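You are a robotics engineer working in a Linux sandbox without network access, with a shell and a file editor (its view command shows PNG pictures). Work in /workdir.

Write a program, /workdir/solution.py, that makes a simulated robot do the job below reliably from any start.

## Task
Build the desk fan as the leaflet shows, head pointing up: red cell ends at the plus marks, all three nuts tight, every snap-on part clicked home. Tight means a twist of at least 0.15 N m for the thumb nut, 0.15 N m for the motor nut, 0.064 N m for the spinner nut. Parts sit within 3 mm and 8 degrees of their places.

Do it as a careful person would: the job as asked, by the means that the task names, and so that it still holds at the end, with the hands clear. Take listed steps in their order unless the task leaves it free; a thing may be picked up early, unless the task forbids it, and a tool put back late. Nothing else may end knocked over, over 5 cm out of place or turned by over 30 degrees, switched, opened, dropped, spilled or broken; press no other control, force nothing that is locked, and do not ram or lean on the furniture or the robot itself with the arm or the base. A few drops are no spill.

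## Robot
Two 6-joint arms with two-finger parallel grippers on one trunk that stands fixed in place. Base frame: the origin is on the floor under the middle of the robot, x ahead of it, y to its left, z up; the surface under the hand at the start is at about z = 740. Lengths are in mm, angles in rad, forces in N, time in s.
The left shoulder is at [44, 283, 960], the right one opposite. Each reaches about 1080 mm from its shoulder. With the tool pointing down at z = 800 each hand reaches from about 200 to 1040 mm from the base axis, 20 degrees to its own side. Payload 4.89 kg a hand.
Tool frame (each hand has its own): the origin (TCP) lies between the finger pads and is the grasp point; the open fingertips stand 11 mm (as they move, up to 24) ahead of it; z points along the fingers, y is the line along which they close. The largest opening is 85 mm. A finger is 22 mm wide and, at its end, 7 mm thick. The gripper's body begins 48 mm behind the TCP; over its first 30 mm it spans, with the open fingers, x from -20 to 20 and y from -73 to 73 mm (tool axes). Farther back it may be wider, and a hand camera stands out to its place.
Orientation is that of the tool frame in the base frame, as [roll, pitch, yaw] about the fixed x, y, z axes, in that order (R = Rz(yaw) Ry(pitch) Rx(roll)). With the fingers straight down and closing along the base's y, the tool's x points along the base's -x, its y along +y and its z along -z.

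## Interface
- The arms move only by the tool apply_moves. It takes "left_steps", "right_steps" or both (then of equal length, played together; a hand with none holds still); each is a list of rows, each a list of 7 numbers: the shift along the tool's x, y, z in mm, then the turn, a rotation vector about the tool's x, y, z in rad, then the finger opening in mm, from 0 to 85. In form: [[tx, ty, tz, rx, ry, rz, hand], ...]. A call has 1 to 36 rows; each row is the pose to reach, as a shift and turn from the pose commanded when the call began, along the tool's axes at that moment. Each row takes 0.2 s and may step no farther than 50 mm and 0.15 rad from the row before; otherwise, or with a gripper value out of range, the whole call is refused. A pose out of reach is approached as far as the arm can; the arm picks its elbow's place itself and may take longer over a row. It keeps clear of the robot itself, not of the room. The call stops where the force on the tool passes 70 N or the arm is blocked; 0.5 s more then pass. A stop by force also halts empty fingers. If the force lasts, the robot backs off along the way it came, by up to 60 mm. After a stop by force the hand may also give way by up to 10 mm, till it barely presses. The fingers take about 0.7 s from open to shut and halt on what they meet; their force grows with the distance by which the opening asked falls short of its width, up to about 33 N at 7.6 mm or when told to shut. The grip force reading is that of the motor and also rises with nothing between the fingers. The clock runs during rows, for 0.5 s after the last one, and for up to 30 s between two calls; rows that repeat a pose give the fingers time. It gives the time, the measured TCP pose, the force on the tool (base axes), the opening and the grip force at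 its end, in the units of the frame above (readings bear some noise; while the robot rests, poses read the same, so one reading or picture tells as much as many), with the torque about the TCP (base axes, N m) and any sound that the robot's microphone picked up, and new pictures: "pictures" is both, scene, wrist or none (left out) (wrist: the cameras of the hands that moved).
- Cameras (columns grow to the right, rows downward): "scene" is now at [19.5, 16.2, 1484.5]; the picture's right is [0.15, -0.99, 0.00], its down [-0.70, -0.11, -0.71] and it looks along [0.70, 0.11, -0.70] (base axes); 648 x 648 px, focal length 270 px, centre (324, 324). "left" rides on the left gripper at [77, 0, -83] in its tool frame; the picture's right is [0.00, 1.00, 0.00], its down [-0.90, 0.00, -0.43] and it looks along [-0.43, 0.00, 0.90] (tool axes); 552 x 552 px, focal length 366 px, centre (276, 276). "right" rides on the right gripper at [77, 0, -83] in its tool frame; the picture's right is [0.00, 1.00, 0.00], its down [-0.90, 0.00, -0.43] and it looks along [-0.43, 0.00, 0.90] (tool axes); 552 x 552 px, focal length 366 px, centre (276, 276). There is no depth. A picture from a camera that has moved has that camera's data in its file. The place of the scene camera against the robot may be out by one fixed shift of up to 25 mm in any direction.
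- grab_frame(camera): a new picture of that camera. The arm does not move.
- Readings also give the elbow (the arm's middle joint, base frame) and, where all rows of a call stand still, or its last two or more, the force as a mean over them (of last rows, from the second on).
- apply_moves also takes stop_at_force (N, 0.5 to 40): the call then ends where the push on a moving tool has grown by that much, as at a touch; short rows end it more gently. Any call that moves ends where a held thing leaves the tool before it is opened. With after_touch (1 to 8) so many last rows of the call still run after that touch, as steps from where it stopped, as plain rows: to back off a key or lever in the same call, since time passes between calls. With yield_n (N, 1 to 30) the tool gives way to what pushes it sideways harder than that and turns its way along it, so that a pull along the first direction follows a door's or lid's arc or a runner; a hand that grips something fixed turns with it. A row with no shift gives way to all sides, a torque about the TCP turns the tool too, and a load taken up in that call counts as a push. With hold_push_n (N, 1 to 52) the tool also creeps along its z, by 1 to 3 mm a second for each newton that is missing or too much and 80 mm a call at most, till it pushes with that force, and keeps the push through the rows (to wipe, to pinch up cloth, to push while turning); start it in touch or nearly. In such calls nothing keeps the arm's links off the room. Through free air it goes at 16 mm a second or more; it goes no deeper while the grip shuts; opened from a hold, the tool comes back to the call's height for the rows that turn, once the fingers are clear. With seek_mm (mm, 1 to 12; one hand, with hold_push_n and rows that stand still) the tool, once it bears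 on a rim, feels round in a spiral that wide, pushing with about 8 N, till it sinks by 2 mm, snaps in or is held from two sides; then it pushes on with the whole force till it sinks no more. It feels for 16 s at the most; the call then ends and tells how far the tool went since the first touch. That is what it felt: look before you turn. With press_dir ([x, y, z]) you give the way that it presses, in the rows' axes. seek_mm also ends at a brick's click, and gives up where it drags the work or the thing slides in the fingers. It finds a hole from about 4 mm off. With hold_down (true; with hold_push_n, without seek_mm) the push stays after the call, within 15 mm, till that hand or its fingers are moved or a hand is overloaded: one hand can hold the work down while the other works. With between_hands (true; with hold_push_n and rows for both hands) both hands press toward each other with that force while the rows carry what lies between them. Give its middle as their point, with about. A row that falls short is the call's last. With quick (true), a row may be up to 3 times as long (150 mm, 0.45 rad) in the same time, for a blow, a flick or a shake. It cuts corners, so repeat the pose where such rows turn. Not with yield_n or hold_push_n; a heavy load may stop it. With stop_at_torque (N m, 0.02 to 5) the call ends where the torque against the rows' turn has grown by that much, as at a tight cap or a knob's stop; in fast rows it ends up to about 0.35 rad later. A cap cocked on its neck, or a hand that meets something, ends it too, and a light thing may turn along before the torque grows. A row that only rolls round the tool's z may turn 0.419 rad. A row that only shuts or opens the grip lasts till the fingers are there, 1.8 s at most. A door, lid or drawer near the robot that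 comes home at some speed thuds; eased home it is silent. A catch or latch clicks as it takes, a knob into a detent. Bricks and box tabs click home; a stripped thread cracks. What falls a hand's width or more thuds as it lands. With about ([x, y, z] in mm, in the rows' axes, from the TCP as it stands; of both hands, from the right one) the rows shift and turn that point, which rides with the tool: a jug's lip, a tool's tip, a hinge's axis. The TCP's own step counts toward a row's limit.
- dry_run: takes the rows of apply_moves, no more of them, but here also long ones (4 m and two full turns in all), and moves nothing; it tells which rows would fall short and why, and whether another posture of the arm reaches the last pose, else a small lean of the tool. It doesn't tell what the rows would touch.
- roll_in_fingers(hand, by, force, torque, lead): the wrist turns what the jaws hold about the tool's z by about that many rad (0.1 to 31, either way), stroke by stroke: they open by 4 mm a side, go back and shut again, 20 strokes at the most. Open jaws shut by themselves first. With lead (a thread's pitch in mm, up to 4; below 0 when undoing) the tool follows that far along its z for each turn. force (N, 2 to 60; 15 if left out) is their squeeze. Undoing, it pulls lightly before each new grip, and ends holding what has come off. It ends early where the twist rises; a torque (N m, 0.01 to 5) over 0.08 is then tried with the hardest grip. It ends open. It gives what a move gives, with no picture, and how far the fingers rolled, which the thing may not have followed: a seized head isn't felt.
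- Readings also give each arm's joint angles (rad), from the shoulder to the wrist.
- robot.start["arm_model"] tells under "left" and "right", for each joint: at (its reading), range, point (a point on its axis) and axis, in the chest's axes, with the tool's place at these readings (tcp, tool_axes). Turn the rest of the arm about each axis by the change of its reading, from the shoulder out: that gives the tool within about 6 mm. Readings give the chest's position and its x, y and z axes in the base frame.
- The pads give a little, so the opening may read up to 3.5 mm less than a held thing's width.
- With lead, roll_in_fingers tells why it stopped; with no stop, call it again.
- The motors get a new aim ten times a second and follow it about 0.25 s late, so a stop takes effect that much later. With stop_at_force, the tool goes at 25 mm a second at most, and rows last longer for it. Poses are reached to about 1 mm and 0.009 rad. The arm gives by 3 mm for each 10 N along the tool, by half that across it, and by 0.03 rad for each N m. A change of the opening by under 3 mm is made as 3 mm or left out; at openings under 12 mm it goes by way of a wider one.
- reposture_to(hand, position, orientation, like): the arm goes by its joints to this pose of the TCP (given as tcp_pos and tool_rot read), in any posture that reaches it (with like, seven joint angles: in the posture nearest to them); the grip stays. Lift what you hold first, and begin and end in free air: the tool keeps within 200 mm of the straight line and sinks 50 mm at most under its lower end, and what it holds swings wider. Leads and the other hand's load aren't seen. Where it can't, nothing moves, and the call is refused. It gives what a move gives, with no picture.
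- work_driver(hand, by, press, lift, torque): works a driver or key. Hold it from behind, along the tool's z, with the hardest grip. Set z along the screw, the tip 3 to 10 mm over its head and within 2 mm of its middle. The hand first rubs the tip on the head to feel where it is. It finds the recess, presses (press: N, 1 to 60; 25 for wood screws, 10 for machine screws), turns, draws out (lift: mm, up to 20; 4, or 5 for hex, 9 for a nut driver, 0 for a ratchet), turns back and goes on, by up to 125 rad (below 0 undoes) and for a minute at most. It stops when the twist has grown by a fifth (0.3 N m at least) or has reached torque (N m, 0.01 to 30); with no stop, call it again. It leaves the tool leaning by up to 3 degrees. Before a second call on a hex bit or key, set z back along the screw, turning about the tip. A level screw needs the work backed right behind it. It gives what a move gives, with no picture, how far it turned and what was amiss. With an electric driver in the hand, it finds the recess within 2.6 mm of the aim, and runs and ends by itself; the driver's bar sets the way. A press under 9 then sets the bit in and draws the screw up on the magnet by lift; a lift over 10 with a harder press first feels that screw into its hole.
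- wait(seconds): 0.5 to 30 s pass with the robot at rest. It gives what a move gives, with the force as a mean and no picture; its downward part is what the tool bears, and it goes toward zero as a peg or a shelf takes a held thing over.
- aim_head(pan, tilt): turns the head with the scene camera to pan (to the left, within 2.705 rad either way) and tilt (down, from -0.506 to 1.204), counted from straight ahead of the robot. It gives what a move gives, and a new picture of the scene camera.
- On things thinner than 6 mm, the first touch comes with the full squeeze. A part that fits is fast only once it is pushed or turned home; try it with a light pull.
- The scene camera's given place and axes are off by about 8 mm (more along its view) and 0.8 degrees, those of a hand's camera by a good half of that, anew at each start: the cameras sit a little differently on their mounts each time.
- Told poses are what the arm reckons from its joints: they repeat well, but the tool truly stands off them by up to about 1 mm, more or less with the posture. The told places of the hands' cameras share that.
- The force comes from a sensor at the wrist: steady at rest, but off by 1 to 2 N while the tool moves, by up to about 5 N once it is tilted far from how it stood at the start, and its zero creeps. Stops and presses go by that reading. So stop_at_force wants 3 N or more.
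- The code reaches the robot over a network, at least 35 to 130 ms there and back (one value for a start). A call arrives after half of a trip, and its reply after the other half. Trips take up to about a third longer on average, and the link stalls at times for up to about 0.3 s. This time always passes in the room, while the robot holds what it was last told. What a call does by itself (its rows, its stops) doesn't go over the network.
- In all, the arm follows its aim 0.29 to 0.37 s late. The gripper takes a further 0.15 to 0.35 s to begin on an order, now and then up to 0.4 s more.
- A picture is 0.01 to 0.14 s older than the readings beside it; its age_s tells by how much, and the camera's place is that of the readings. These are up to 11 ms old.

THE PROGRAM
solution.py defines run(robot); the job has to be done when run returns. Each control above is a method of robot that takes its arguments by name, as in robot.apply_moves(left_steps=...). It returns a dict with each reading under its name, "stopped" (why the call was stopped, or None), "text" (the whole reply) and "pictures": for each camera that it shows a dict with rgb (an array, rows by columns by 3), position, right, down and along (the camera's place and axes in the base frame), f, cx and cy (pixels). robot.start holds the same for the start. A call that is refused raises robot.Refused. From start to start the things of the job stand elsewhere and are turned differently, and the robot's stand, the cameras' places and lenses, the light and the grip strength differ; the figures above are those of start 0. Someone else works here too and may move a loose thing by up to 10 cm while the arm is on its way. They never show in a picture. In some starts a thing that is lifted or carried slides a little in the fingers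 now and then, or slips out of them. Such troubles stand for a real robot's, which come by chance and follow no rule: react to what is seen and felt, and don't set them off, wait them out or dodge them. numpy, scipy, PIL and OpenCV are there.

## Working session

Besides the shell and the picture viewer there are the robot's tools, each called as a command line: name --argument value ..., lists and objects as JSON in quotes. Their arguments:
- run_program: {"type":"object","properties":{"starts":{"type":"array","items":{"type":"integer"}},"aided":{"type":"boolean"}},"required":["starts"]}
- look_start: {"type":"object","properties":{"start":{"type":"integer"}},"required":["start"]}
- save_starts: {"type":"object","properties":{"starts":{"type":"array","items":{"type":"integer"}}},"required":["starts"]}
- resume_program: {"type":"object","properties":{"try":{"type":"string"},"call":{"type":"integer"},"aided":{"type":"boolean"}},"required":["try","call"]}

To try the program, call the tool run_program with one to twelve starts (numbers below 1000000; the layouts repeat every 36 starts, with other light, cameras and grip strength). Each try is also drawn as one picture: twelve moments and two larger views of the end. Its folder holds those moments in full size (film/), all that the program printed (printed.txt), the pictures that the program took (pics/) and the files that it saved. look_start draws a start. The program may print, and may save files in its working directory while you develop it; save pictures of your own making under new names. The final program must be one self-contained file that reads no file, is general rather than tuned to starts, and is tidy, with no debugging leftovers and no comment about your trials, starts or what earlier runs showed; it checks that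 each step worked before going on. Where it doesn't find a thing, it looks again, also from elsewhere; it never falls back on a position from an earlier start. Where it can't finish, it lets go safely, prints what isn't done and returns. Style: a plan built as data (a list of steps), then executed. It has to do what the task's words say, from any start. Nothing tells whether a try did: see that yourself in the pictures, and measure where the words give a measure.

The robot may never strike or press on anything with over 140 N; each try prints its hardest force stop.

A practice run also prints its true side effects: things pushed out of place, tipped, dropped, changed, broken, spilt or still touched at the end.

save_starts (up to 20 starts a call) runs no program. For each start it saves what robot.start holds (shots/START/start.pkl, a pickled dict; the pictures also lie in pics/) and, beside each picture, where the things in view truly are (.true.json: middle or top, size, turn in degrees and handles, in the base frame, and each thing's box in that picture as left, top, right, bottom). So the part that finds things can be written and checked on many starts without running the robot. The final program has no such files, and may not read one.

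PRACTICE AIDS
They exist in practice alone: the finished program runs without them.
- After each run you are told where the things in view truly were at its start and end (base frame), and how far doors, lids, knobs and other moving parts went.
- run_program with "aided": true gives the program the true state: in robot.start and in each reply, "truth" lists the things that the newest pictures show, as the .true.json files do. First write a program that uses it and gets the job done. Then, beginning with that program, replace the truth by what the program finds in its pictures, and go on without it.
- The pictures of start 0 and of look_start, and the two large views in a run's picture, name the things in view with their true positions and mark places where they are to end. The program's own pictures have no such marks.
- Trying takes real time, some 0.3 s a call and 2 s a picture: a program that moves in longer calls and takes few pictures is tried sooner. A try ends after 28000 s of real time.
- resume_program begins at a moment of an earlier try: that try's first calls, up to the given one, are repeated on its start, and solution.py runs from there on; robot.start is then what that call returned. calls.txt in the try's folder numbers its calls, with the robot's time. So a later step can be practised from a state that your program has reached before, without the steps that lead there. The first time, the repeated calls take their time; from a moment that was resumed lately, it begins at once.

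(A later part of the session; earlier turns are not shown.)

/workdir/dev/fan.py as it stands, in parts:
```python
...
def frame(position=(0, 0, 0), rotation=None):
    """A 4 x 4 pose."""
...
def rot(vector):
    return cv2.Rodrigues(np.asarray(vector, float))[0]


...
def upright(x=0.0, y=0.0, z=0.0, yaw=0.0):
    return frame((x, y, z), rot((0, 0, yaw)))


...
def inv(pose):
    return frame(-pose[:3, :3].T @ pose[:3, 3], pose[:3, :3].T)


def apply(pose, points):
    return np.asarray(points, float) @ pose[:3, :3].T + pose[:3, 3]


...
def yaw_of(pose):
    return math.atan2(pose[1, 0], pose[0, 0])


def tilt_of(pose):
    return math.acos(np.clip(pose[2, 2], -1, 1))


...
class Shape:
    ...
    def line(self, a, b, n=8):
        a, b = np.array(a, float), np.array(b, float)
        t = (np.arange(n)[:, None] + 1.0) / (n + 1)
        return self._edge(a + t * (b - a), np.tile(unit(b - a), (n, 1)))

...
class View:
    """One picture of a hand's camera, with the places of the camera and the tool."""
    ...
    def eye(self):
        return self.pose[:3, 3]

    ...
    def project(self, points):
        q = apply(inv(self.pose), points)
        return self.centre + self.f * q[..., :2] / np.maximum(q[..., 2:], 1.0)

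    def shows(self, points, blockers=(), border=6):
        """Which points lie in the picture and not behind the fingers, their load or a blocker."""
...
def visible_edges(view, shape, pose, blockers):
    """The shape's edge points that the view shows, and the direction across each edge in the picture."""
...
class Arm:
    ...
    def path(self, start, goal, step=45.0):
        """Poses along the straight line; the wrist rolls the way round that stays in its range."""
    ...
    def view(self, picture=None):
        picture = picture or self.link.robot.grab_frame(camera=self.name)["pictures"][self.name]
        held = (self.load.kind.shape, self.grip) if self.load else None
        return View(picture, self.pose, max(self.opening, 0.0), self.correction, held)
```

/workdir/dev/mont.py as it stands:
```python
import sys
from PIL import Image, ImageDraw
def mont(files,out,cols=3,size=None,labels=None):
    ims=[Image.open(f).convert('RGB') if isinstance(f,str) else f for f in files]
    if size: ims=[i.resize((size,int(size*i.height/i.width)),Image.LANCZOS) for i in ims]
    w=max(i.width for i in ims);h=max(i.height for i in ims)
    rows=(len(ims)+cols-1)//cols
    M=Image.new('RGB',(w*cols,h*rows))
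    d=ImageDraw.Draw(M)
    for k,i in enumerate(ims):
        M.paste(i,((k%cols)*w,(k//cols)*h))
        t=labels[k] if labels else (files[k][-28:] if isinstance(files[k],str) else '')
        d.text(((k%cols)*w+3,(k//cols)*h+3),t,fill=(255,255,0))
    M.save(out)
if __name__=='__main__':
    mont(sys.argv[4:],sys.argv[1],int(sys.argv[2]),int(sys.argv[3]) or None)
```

View /workdir/view/a.png

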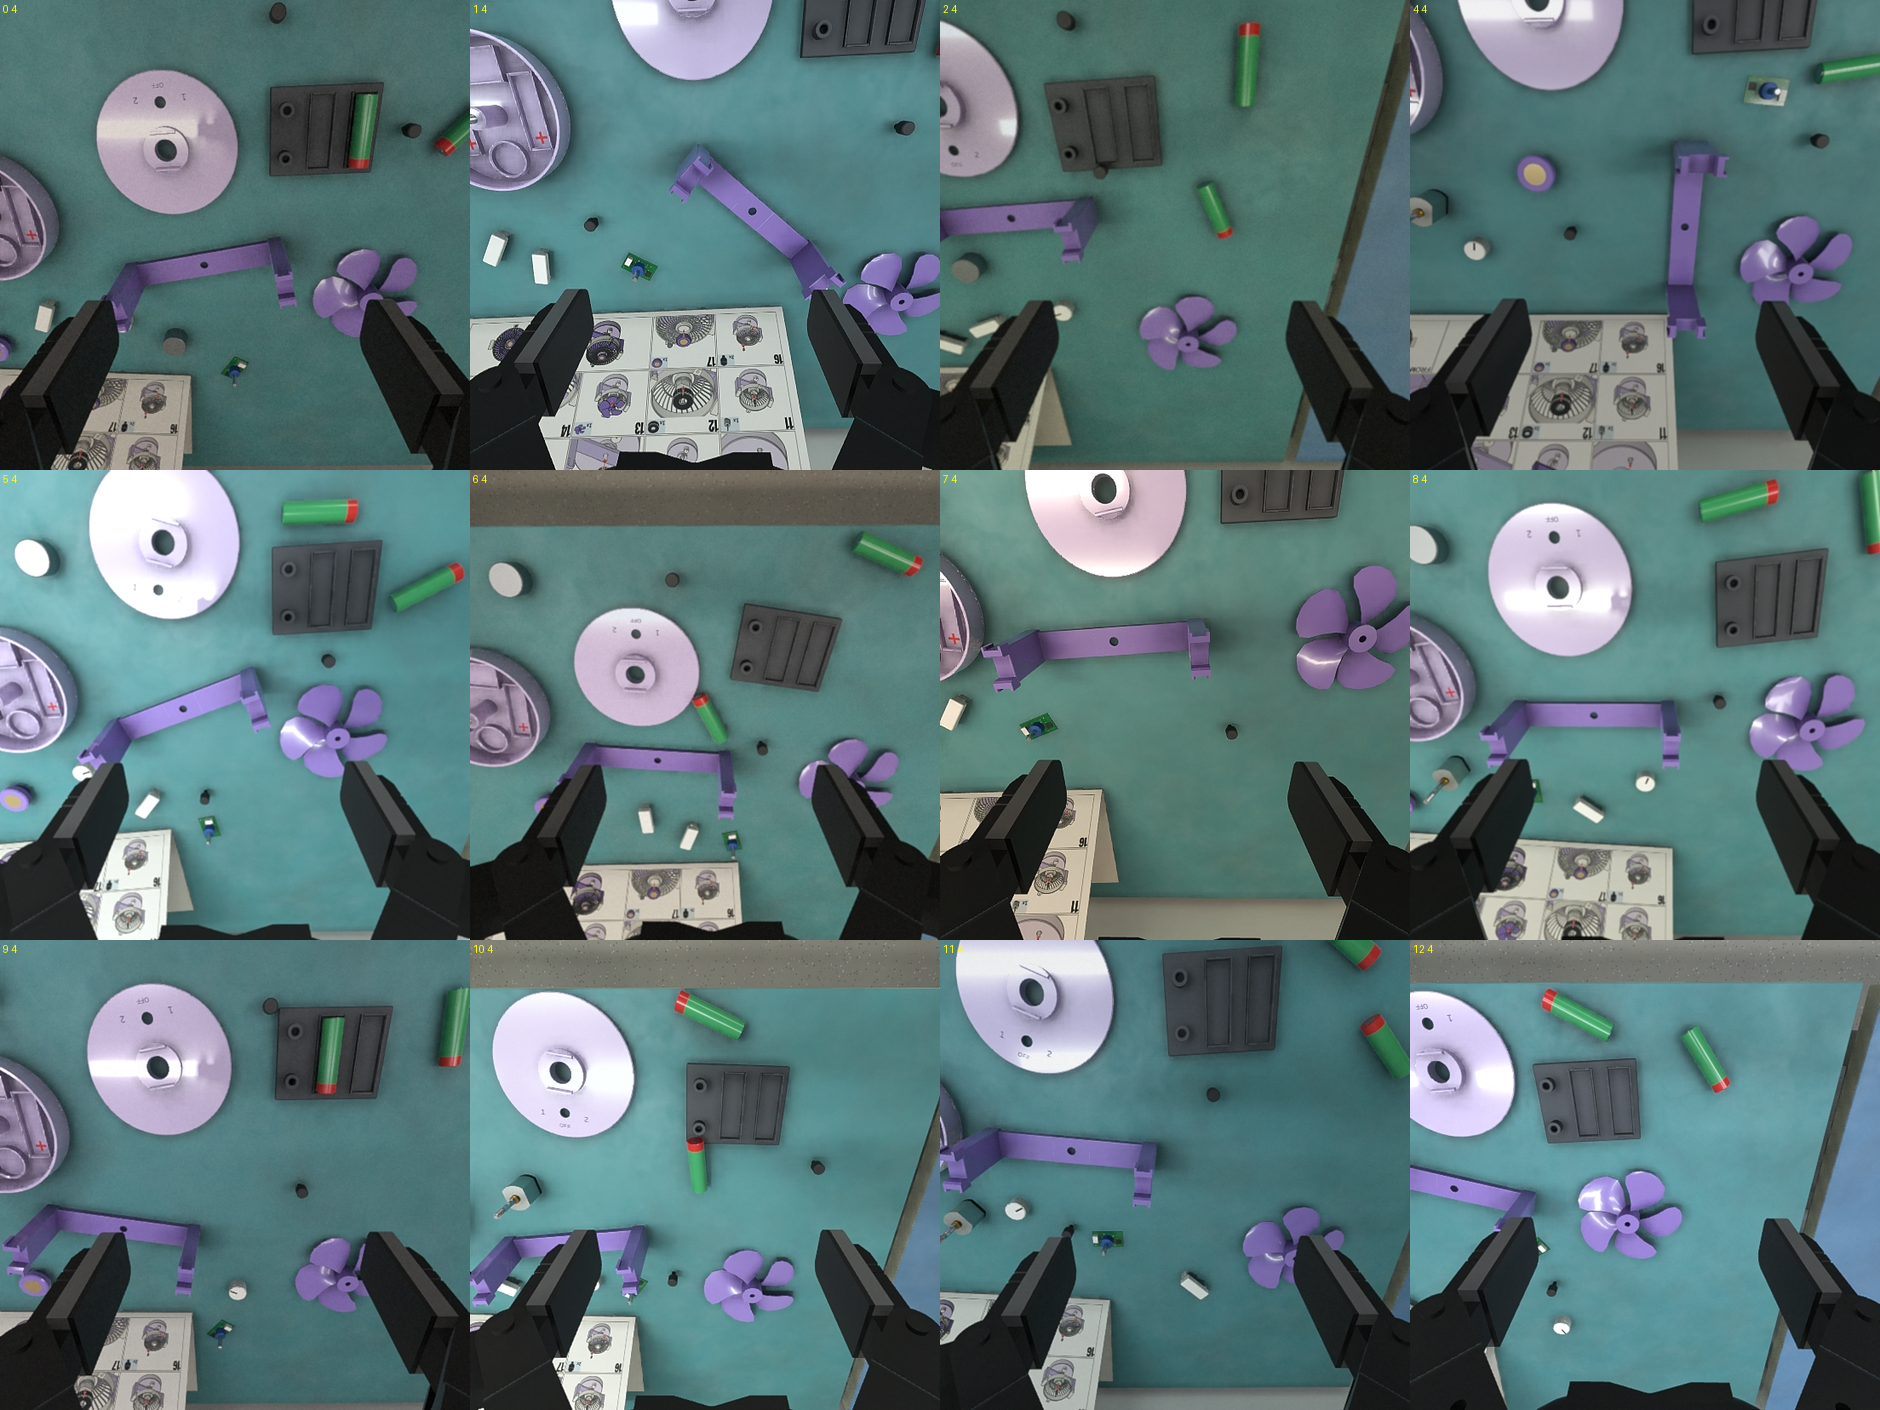

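```bash
cd /workdir && cat > dev/dv.py <<'EOF'
import sys,pickle; sys.path.insert(0,'/workdir/dev')
from fan import *
from PIL import Image, ImageDraw
from mont import mont
np.set_printoptions(precision=2, suppress=True, linewidth=170)
def mk(d):
    t=d['told']; p=dict(rgb=d['rgb'],f=d['f'],cx=d['centre'][0]+.5,cy=d['centre'][1]+.5,right=t[:3,0],down=t[:3,1],along=t[:3,2],position=t[:3,3])
    return View(p,d['tool'],d['opening'],d['correction'])
def load(path): return [(t,mk(d)) for t,d in pickle.load(open(path,'rb'))]
def survey(n): return [v for t,v in load(f'/workdir/runs/009_start{n}/views.pkl')]
CAM={'left':frame([-0.98,-.33,7],rot([-6.5e-3,1.5e-3,13.3e-3])),'right':frame([.9,.5,13.7],rot([5.5e-3,-7.5e-3,1.1e-3]))}
def shots(r):
    return [(p['name'],View(p,p['tools'][p['hand']],p['widths'][p['hand']] if 'widths' in p else 85,CAM[p['hand']])) for p in pickle.load(open(f'/workdir/runs/{r}_start3/shots.pkl','rb'))]
def P(T): return f'({T[0,3]:.1f},{T[1,3]:.1f},{T[2,3]:.1f}) yaw {math.degrees(yaw_of(T)):.1f} tilt {math.degrees(tilt_of(T)):.1f}'
def overlay(view,items,S=2,gamma=1):
    im=Image.fromarray((255*(view.rgb/255.)**gamma).astype(np.uint8)).resize((552*S,552*S),Image.LANCZOS); d=ImageDraw.Draw(im)
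    for shape,pose,col in items:
        pts,_,_=visible_edges(view,shape,pose,[])
        for u,v in (view.project(apply(pose,pts))+.5)*S: d.ellipse([u-1,v-1,u+1,v+1],fill=col)
    return im
def ortho(v,pose,z,half,res=.2,gamma=1):
    g=np.arange(-half,half,res); X,Y=np.meshgrid(g,-g); px=v.project(apply(pose,np.stack([X,Y,0*X+z],-1))).astype(np.float32)
    im=Image.fromarray((255*(cv2.remap(v.rgb,px[...,0],px[...,1],cv2.INTER_CUBIC)/255.)**gamma).astype(np.uint8)); d=ImageDraw.Draw(im)
    for k in range(-int(half//10)*10,int(half),10):
        u=(k+half)/res; d.line([u,0,u,8],fill='yellow'); d.text((u+2,8),str(k),fill='yellow'); w=(half-k)/res; d.line([0,w,8,w],fill='yellow'); d.text((10,w-5),str(k),fill='yellow')
    return im
EOF
python3 - <<'EOF'
import sys; sys.path.insert(0,'/workdir/dev')
from dv import *
S=shots('003'); T=upright(642,380,739.6,math.radians(-87))
mont([ortho(S[27][1],T,8,65,gamma=.5),ortho(S[28][1],T,8,65,gamma=.5),ortho(S[29][1],T,8,65,gamma=.5),ortho(S[27][1],T,14,65,gamma=.5),ortho(S[28][1],T,14,65,gamma=.5),ortho(S[29][1],T,14,65,gamma=.5)],'/workdir/view/a.png',3)
for i in (27,28,29): print(apply(inv(T),S[i][1].eye))
import glob,json
for f in sorted(glob.glob('/workdir/shots/*/pics/*.true.json')):
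    for t in json.load(open(f))['things']:
        if t['name']=='leaflet': print(f,t)
EOF
```

```text
Traceback (most recent call last):
  File "<stdin>", line 3, in <module>
  File "/workdir/dev/dv.py", line 13, in shots
    return [(p['name'],View(p,p['tools'][p['hand']],p['widths'][p['hand']] if 'widths' in p else 85,CAM[p['hand']])) for p in pickle.load(open(f'/workdir/runs/{r}_start3/shots.pkl','rb'))]
                              ~^^^^^^^^^
KeyError: 'tools'
```

View /workdir/view/a.png

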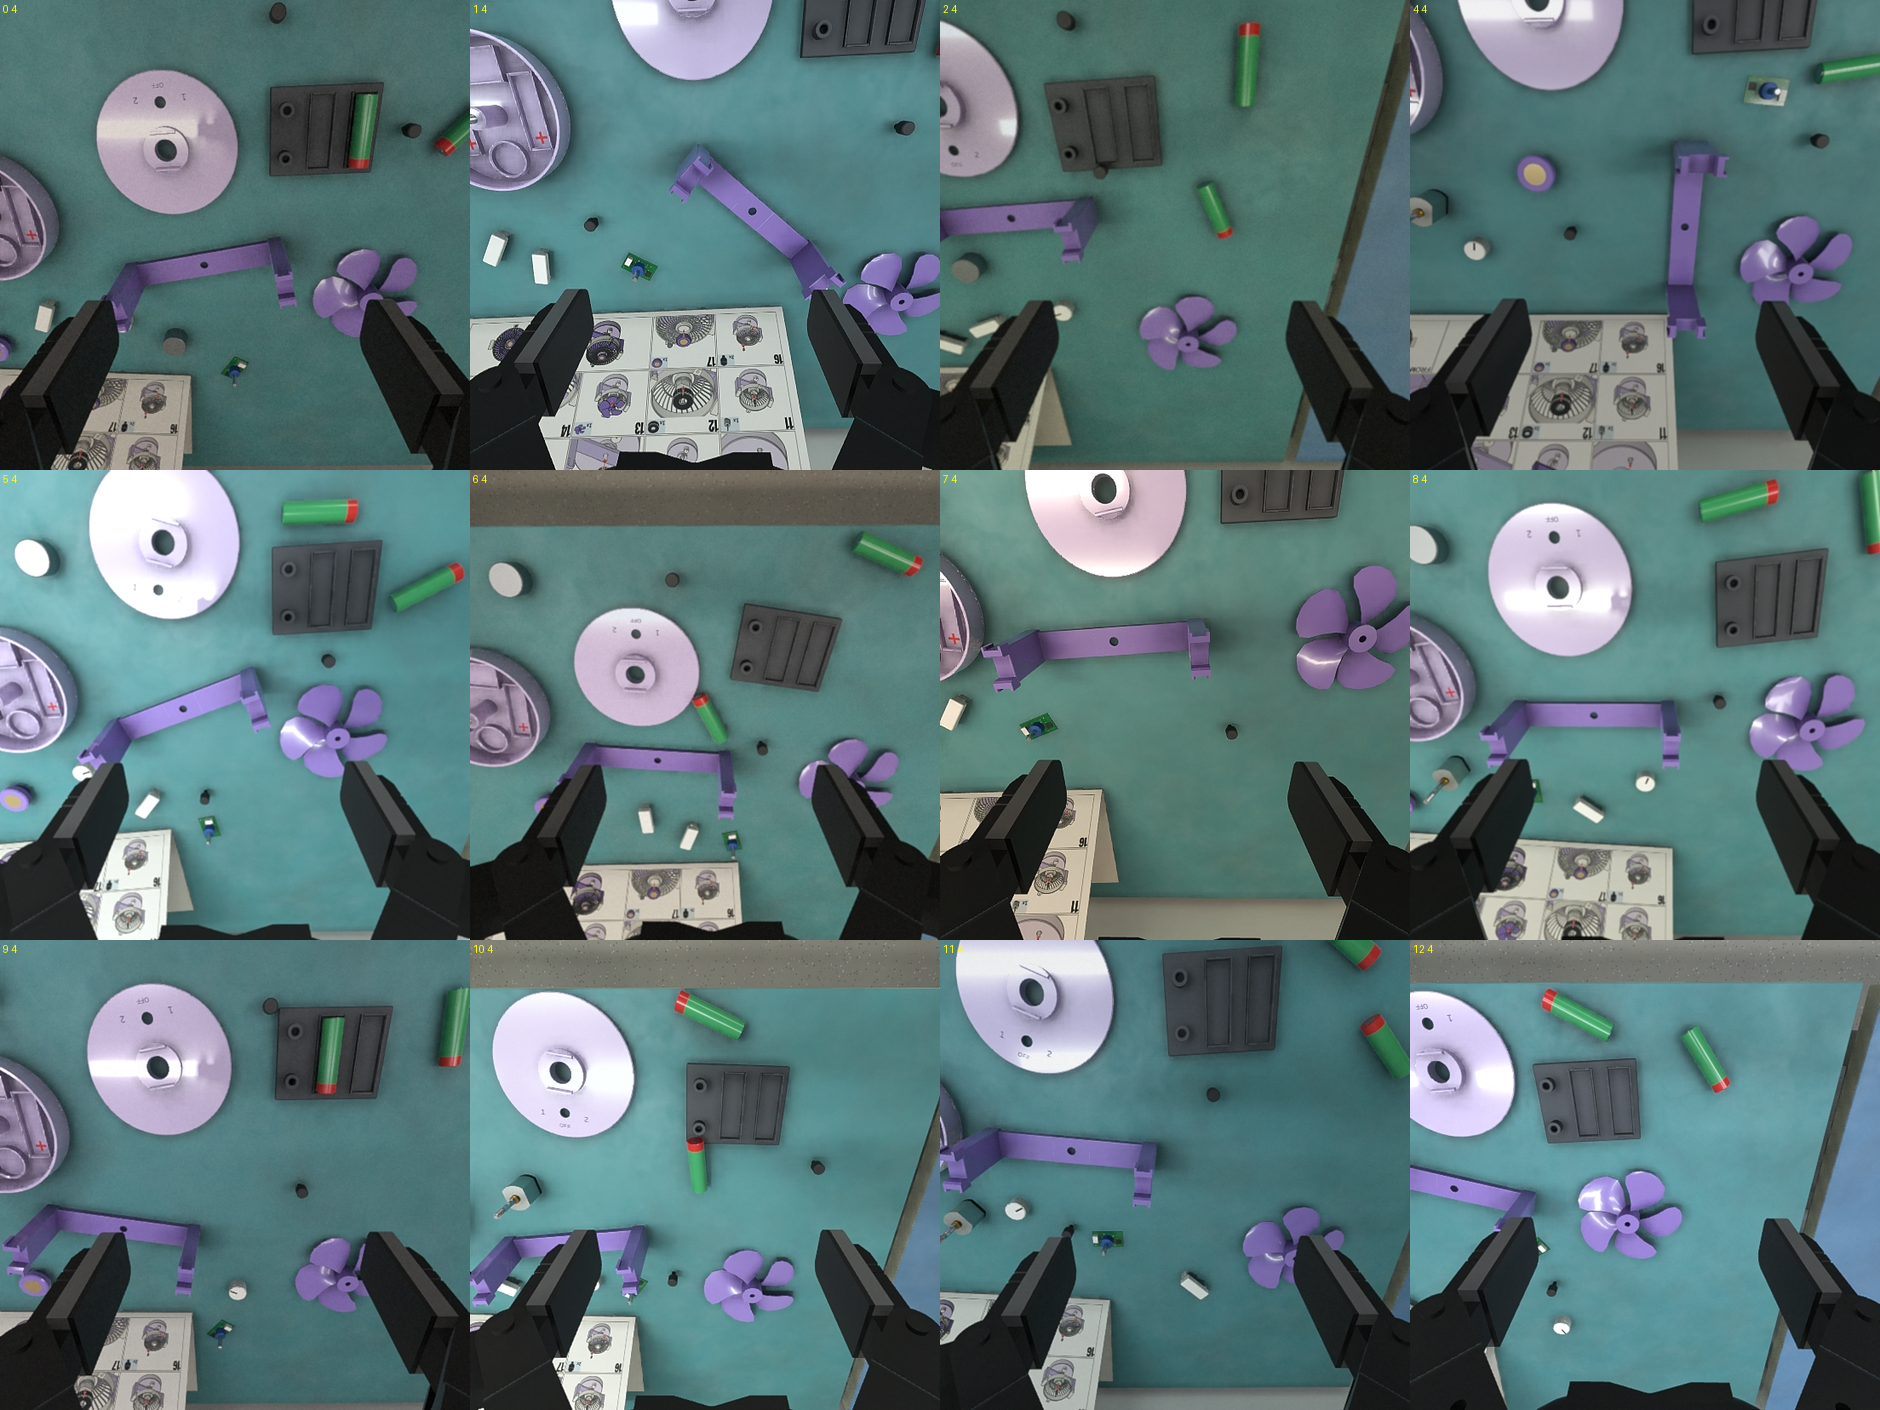

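```bash
cd /workdir && sed -i "s/View(p,p\['tools'\]\[p\['hand'\]\],/View(p,p['tools'][p['hand']] if 'tools' in p else p['tool'],/" dev/dv.py && python3 - <<'EOF'
import sys; sys.path.insert(0,'/workdir/dev')
from dv import *
print(pickle.load(open('/workdir/runs/003_start3/shots.pkl','rb'))[0].keys())
S=shots('003'); T=upright(642,380,739.6,math.radians(-87))
mont([ortho(S[27][1],T,8,65,.25,gamma=.5),ortho(S[28][1],T,8,65,.25,gamma=.5),ortho(S[29][1],T,8,65,.25,gamma=.5),ortho(S[27][1],T,14,65,.25,gamma=.5),ortho(S[28][1],T,14,65,.25,gamma=.5),ortho(S[29][1],T,14,65,.25,gamma=.5)],'/workdir/view/c.png',3)
for i in (27,28,29): print(apply(inv(T),S[i][1].eye))
import glob,json
for f in sorted(glob.glob('/workdir/shots/*/pics/*.true.json')):
    for t in json.load(open(f))['things']:
        if t['name']=='leaflet': print(f,t)
EOF
```

```text
dict_keys(['position', 'right', 'down', 'along', 'f', 'cx', 'cy', 'age_s', 'rgb', 'name'])Traceback (most recent call last):
  File "<stdin>", line 4, in <module>
  File "/workdir/dev/dv.py", line 13, in shots
    return [(p['name'],View(p,p['tools'][p['hand']] if 'tools' in p else p['tool'],p['widths'][p['hand']] if 'widths' in p else 85,CAM[p['hand']])) for p in pickle.load(open(f'/workdir/runs/{r}_start3/shots.pkl','rb'))]
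                                                                         ~^^^^^^^^
KeyError: 'tool'
```

```bash
cd /workdir && python3 - <<'EOF'
s=open('dev/dv.py').read()
s=s.replace("""    return [(p['name'],View(p,p['tools'][p['hand']] if 'tools' in p else p['tool'],p['widths'][p['hand']] if 'widths' in p else 85,CAM[p['hand']])) for p in pickle.load(open(f'/workdir/runs/{r}_start3/shots.pkl','rb'))]""",
"""    from xb import MOUNT
    out=[]
    for i,p in enumerate(pickle.load(open(f'/workdir/runs/{r}_start3/shots.pkl','rb'))):
        h=p.get('hand','left' if i<33 else 'right'); v=View(p,np.eye(4),p['widths'][h] if 'widths' in p else 85,CAM[h]); v.tool=v.told@inv(MOUNT); out.append((p['name'],v))
    return out""")
open('dev/dv.py','w').write(s)
EOF
python3 - <<'EOF'
import sys; sys.path.insert(0,'/workdir/dev')
from dv import *
S=shots('003'); T=upright(642,380,739.6,math.radians(-87))
mont([ortho(S[27][1],T,8,65,.25,gamma=.5),ortho(S[28][1],T,8,65,.25,gamma=.5),ortho(S[29][1],T,8,65,.25,gamma=.5),ortho(S[27][1],T,14,65,.25,gamma=.5),ortho(S[28][1],T,14,65,.25,gamma=.5),ortho(S[29][1],T,14,65,.25,gamma=.5)],'/workdir/view/c.png',3)
for i in (27,28,29): print(apply(inv(T),S[i][1].eye))
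import glob,json
for f in sorted(glob.glob('/workdir/shots/*/pics/*.true.json')):
    for t in json.load(open(f))['things']:
        if t['name']=='leaflet': print(f,t)
EOF
```

```text
[ -5.68 -22.16 169.4 ]
[  48.34 -110.3   117.85]
[-91.13 -83.4  118.05]
```

View /workdir/view/c.png

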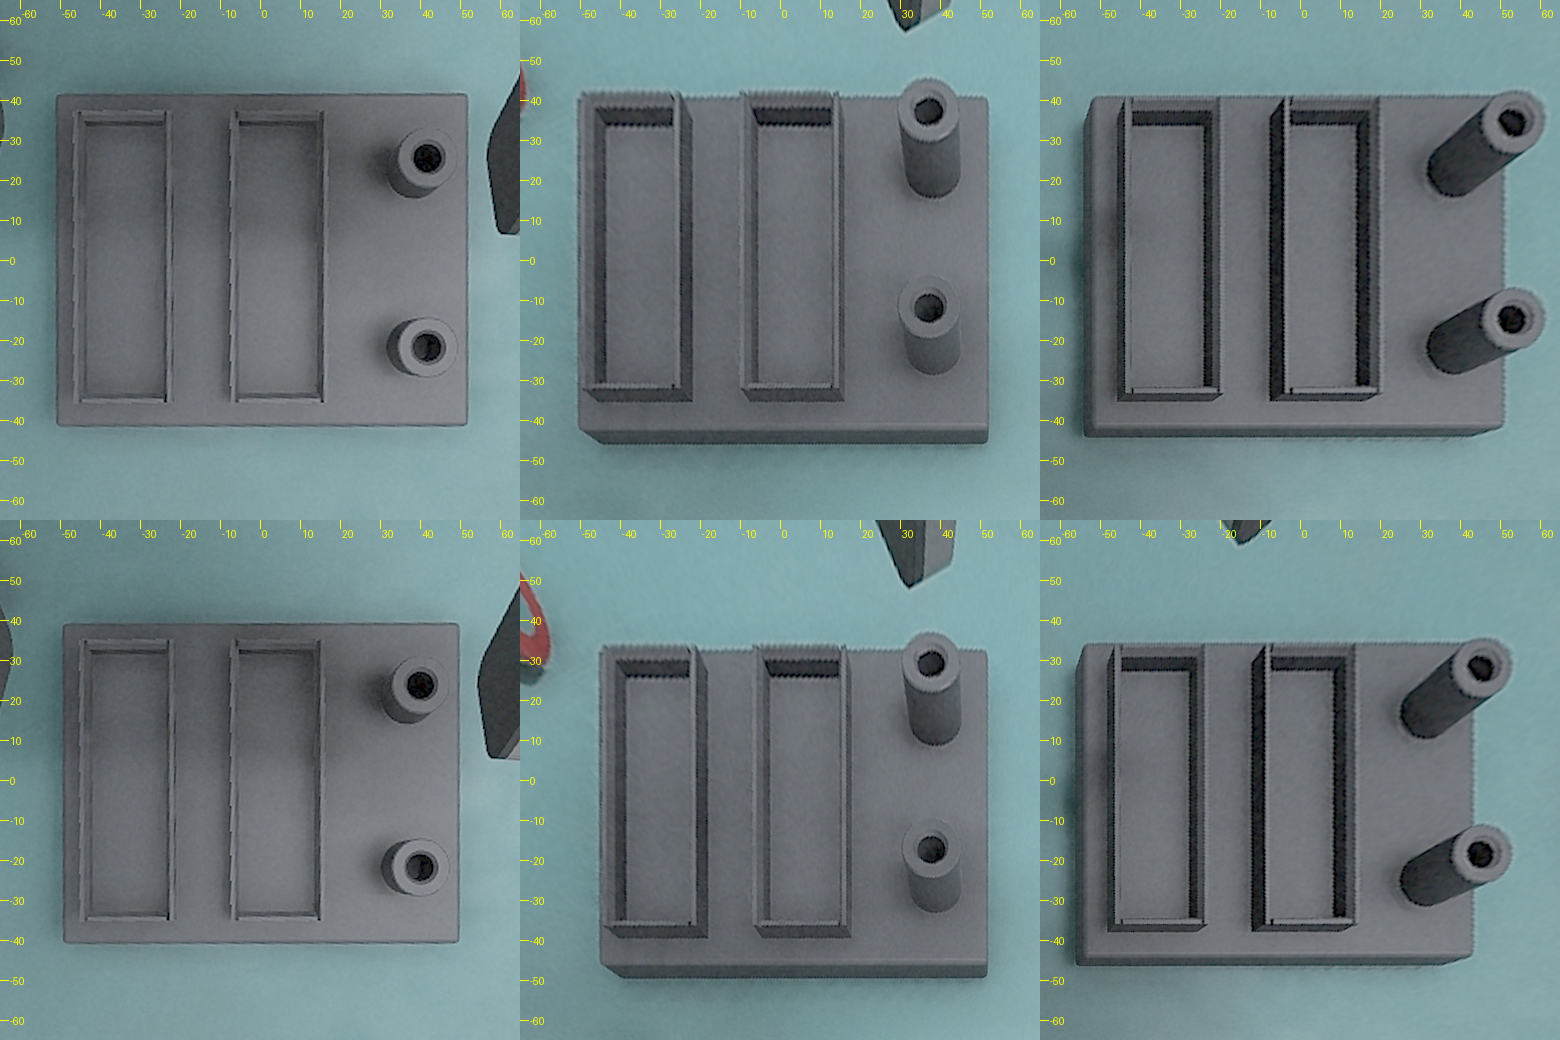

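```bash
cd /workdir && python3 - <<'EOF'
import sys; sys.path.insert(0,'/workdir/dev')
from dv import *
TT=pickle.load(open('/workdir/dev/truth9.pkl','rb'))
pr={'round fan base':[(37,-10,6),(-37,-10,6),(0,-43,6)],'steel ballast':[(0,0,20),(6,0,20)],'long cell':[(-10,0,16),(5,0,16)],'red':[(28,0,14)],'fan yoke':[(30,0,7),(-30,0,7)],'motor guard':[(85,0,48),(-85,0,48)],'wires':[(45,0,9),(0,55,15),(-35,20,5)],'large motor':[(10,0,30),(-10,0,30)],'large rotor':[(8,0,21),(45,5,6)],
'speed board':[(13,-8,1),(5,9,1)],'base deck':[(40,0,7),(-40,0,7),(0,45,7)],'speed knob':[(0,5,14)],'thumb nut':[(9,0,16),(-9,0,16)],'pivot cap':[(0,0,16),(0,10,16)],'motor nut':[(16,0,17),(-16,0,17)],'spinner nut':[(0,0,16)],'hub plug':[(0,0,17)],'guard rivet':[(0,0,20)],'cell holder':[(20,0,8)]}
alias={'red':'long cell','wires':'motor guard'}
S={k:[] for k in pr}; S['table']=[]
def table_of(rgb):
    p=rgb[::6,::6].reshape(-1,3).astype(float)+8; u=np.log(p[:,0]/p[:,1]); v=np.log(p[:,2]/p[:,1])
    m=(u<-.2)&(np.abs(v)<.22); return np.median(p[m],0),p[m]
for n,T in TT.items():
    for i,v in enumerate(survey(n)):
        tab,p=table_of(v.rgb)
        if i in (4,10): print(n,i,tab,np.log(tab/tab[1]),end=' | ' if i==4 else '\n')
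        S['table']+=list(np.log(p[::20]/tab))
        for k,pts in pr.items():
            for t in T:
                if t['name']!=alias.get(k,k): continue
                w=apply(upright(t['centre'][0],t['centre'][1],t['foot_top_z'][0],math.radians(t['yaw'])),pts); ok=v.shows(w)&(np.linalg.norm(w-v.eye,axis=1)<430)
                for x,y in np.rint(v.project(w[ok])).astype(int): S[k].append(np.log((v.rgb[y-1:y+2,x-1:x+2].mean((0,1))+8)/tab))
for k,a in S.items():
    a=np.array(a); f=np.c_[a[:,0]-a[:,1],a[:,2]-a[:,1],a[:,1]]
    print(f'{k:16}',len(a),*[np.percentile(f[:,j],[3,25,50,75,97]) for j in range(3)])
EOF
```

```text
0 4 [ 80. 115. 112.] [-0.36  0.   -0.03] | 0 10 [ 93. 139. 136.] [-0.4   0.   -0.02]
1 4 [ 92. 142. 145.] [-0.43  0.    0.02] | 1 10 [ 92. 138. 136.] [-0.41  0.   -0.01]
2 4 [ 81. 119. 110.] [-0.38  0.   -0.08] | 2 10 [ 80. 116. 105.] [-0.37  0.   -0.1 ]
4 4 [ 79. 118. 117.] [-0.4   0.   -0.01] | 4 10 [ 80. 123. 125.] [-0.43  0.    0.02]
5 4 [100. 158. 161.] [-0.46  0.    0.02] | 5 10 [117. 171. 167.] [-0.38  0.   -0.02]
6 4 [ 95. 136. 132.] [-0.36  0.   -0.03] | 6 10 [105. 140. 127.] [-0.29  0.   -0.1 ]
7 4 [ 94. 132. 121.] [-0.34  0.   -0.09] | 7 10 [ 99. 139. 128.] [-0.34  0.   -0.08]
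8 4 [ 99. 147. 142.] [-0.4   0.   -0.03] | 8 10 [ 88. 126. 120.] [-0.36  0.   -0.05]
9 4 [ 86. 125. 128.] [-0.37  0.    0.02] | 9 10 [ 75. 112. 117.] [-0.4   0.    0.04]
10 4 [ 97. 150. 152.] [-0.44  0.    0.01] | 10 10 [113. 167. 163.] [-0.39  0.   -0.02]
11 4 [ 74. 118. 122.] [-0.47  0.    0.03] | 11 10 [ 92. 140. 141.] [-0.42  0.    0.01]
12 4 [104. 157. 165.] [-0.41  0.    0.05] | 12 10 [ 75. 116. 120.] [-0.44  0.    0.03]
round fan base   120 [0.43 0.46 0.47 0.48 0.49] [0.04 0.15 0.16 0.16 0.17] [0.08 0.15 0.2  0.25 0.54]
steel ballast    66 [0.35 0.37 0.38 0.38 0.41] [-0.02 -0.    0.    0.01  0.02] [-0.02  0.11  0.24  0.34  0.47]
long cell        149 [-0.4  -0.32 -0.18 -0.04  0.11] [-0.49 -0.43 -0.38 -0.3  -0.2 ] [0.07 0.15 0.2  0.28 0.48]
red              73 [0.79 0.92 1.08 1.33 1.59] [-0.27 -0.1  -0.05 -0.03  0.  ] [-0.93 -0.62 -0.35 -0.1   0.14]
fan yoke         79 [0.44 0.52 0.56 0.56 0.58] [0.16 0.38 0.42 0.44 0.46] [-0.2  -0.12 -0.1   0.02  0.41]
motor guard      71 [0.36 0.39 0.4  0.41 0.42] [-0.05 -0.04 -0.03 -0.02  0.01] [0.25 0.43 0.46 0.49 0.62]
wires            122 [0.07 0.15 0.25 0.34 0.38] [-0.05 -0.03 -0.02 -0.01  0.01] [-0.7  -0.48 -0.26  0.02  0.27]
large motor      74 [0.35 0.37 0.38 0.39 0.41] [-0.06 -0.04 -0.02 -0.02  0.  ] [-0.17  0.08  0.22  0.42  0.62]
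large rotor      65 [0.42 0.5  0.53 0.55 0.59] [0.18 0.33 0.38 0.42 0.44] [-0.22 -0.12 -0.08  0.02  0.32]
speed board      52 [-0.71 -0.36 -0.2  -0.01  0.18] [-0.51 -0.42 -0.34 -0.22  0.34] [-0.54 -0.39 -0.3  -0.21  0.1 ]
base deck        112 [0.42 0.46 0.47 0.48 0.5 ] [-0.02  0.12  0.14  0.15  0.16] [0.2  0.3  0.34 0.38 0.57]
speed knob       32 [0.35 0.38 0.4  0.4  0.42] [-0.07 -0.04 -0.03 -0.03 -0.01] [0.46 0.5  0.53 0.57 0.66]
thumb nut        74 [0.37 0.38 0.39 0.4  0.41] [-0.02 -0.01 -0.    0.01  0.02] [-0.76 -0.65 -0.58 -0.53 -0.43]
pivot cap        115 [0.36 0.39 0.4  0.41 0.41] [-0.05 -0.04 -0.03 -0.03 -0.01] [0.45 0.53 0.56 0.59 0.64]
motor nut        69 [0.37 0.38 0.38 0.39 0.4 ] [-0.01 -0.    0.    0.01  0.02] [-0.73 -0.68 -0.62 -0.55 -0.48]
spinner nut      17 [0.39 0.4  0.4  0.42 0.44] [-0.04 -0.03 -0.03 -0.02  0.  ] [0.46 0.51 0.54 0.57 0.61]
hub plug         4 [0.5  0.5  0.5  0.51 0.51] [-0.35 -0.35 -0.34 -0.34 -0.33] [0.11 0.12 0.15 0.18 0.19]
guard rivet      7 [0.34 0.35 0.38 0.39 0.4 ] [-0.07 -0.05 -0.02  0.01  0.03] [-0.67 -0.64 -0.64 -0.6  -0.57]
cell holder      4 [0.33 0.33 0.33 0.35 0.37] [-0.02 -0.01  0.    0.02  0.05] [-0.71 -0.65 -0.58 -0.52 -0.49]
table            39140 [-0.09 -0.03  0.01  0.04  0.12] [-0.09 -0.01 -0.    0.01  0.12] [-0.4  -0.06  0.    0.04  0.14]
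```

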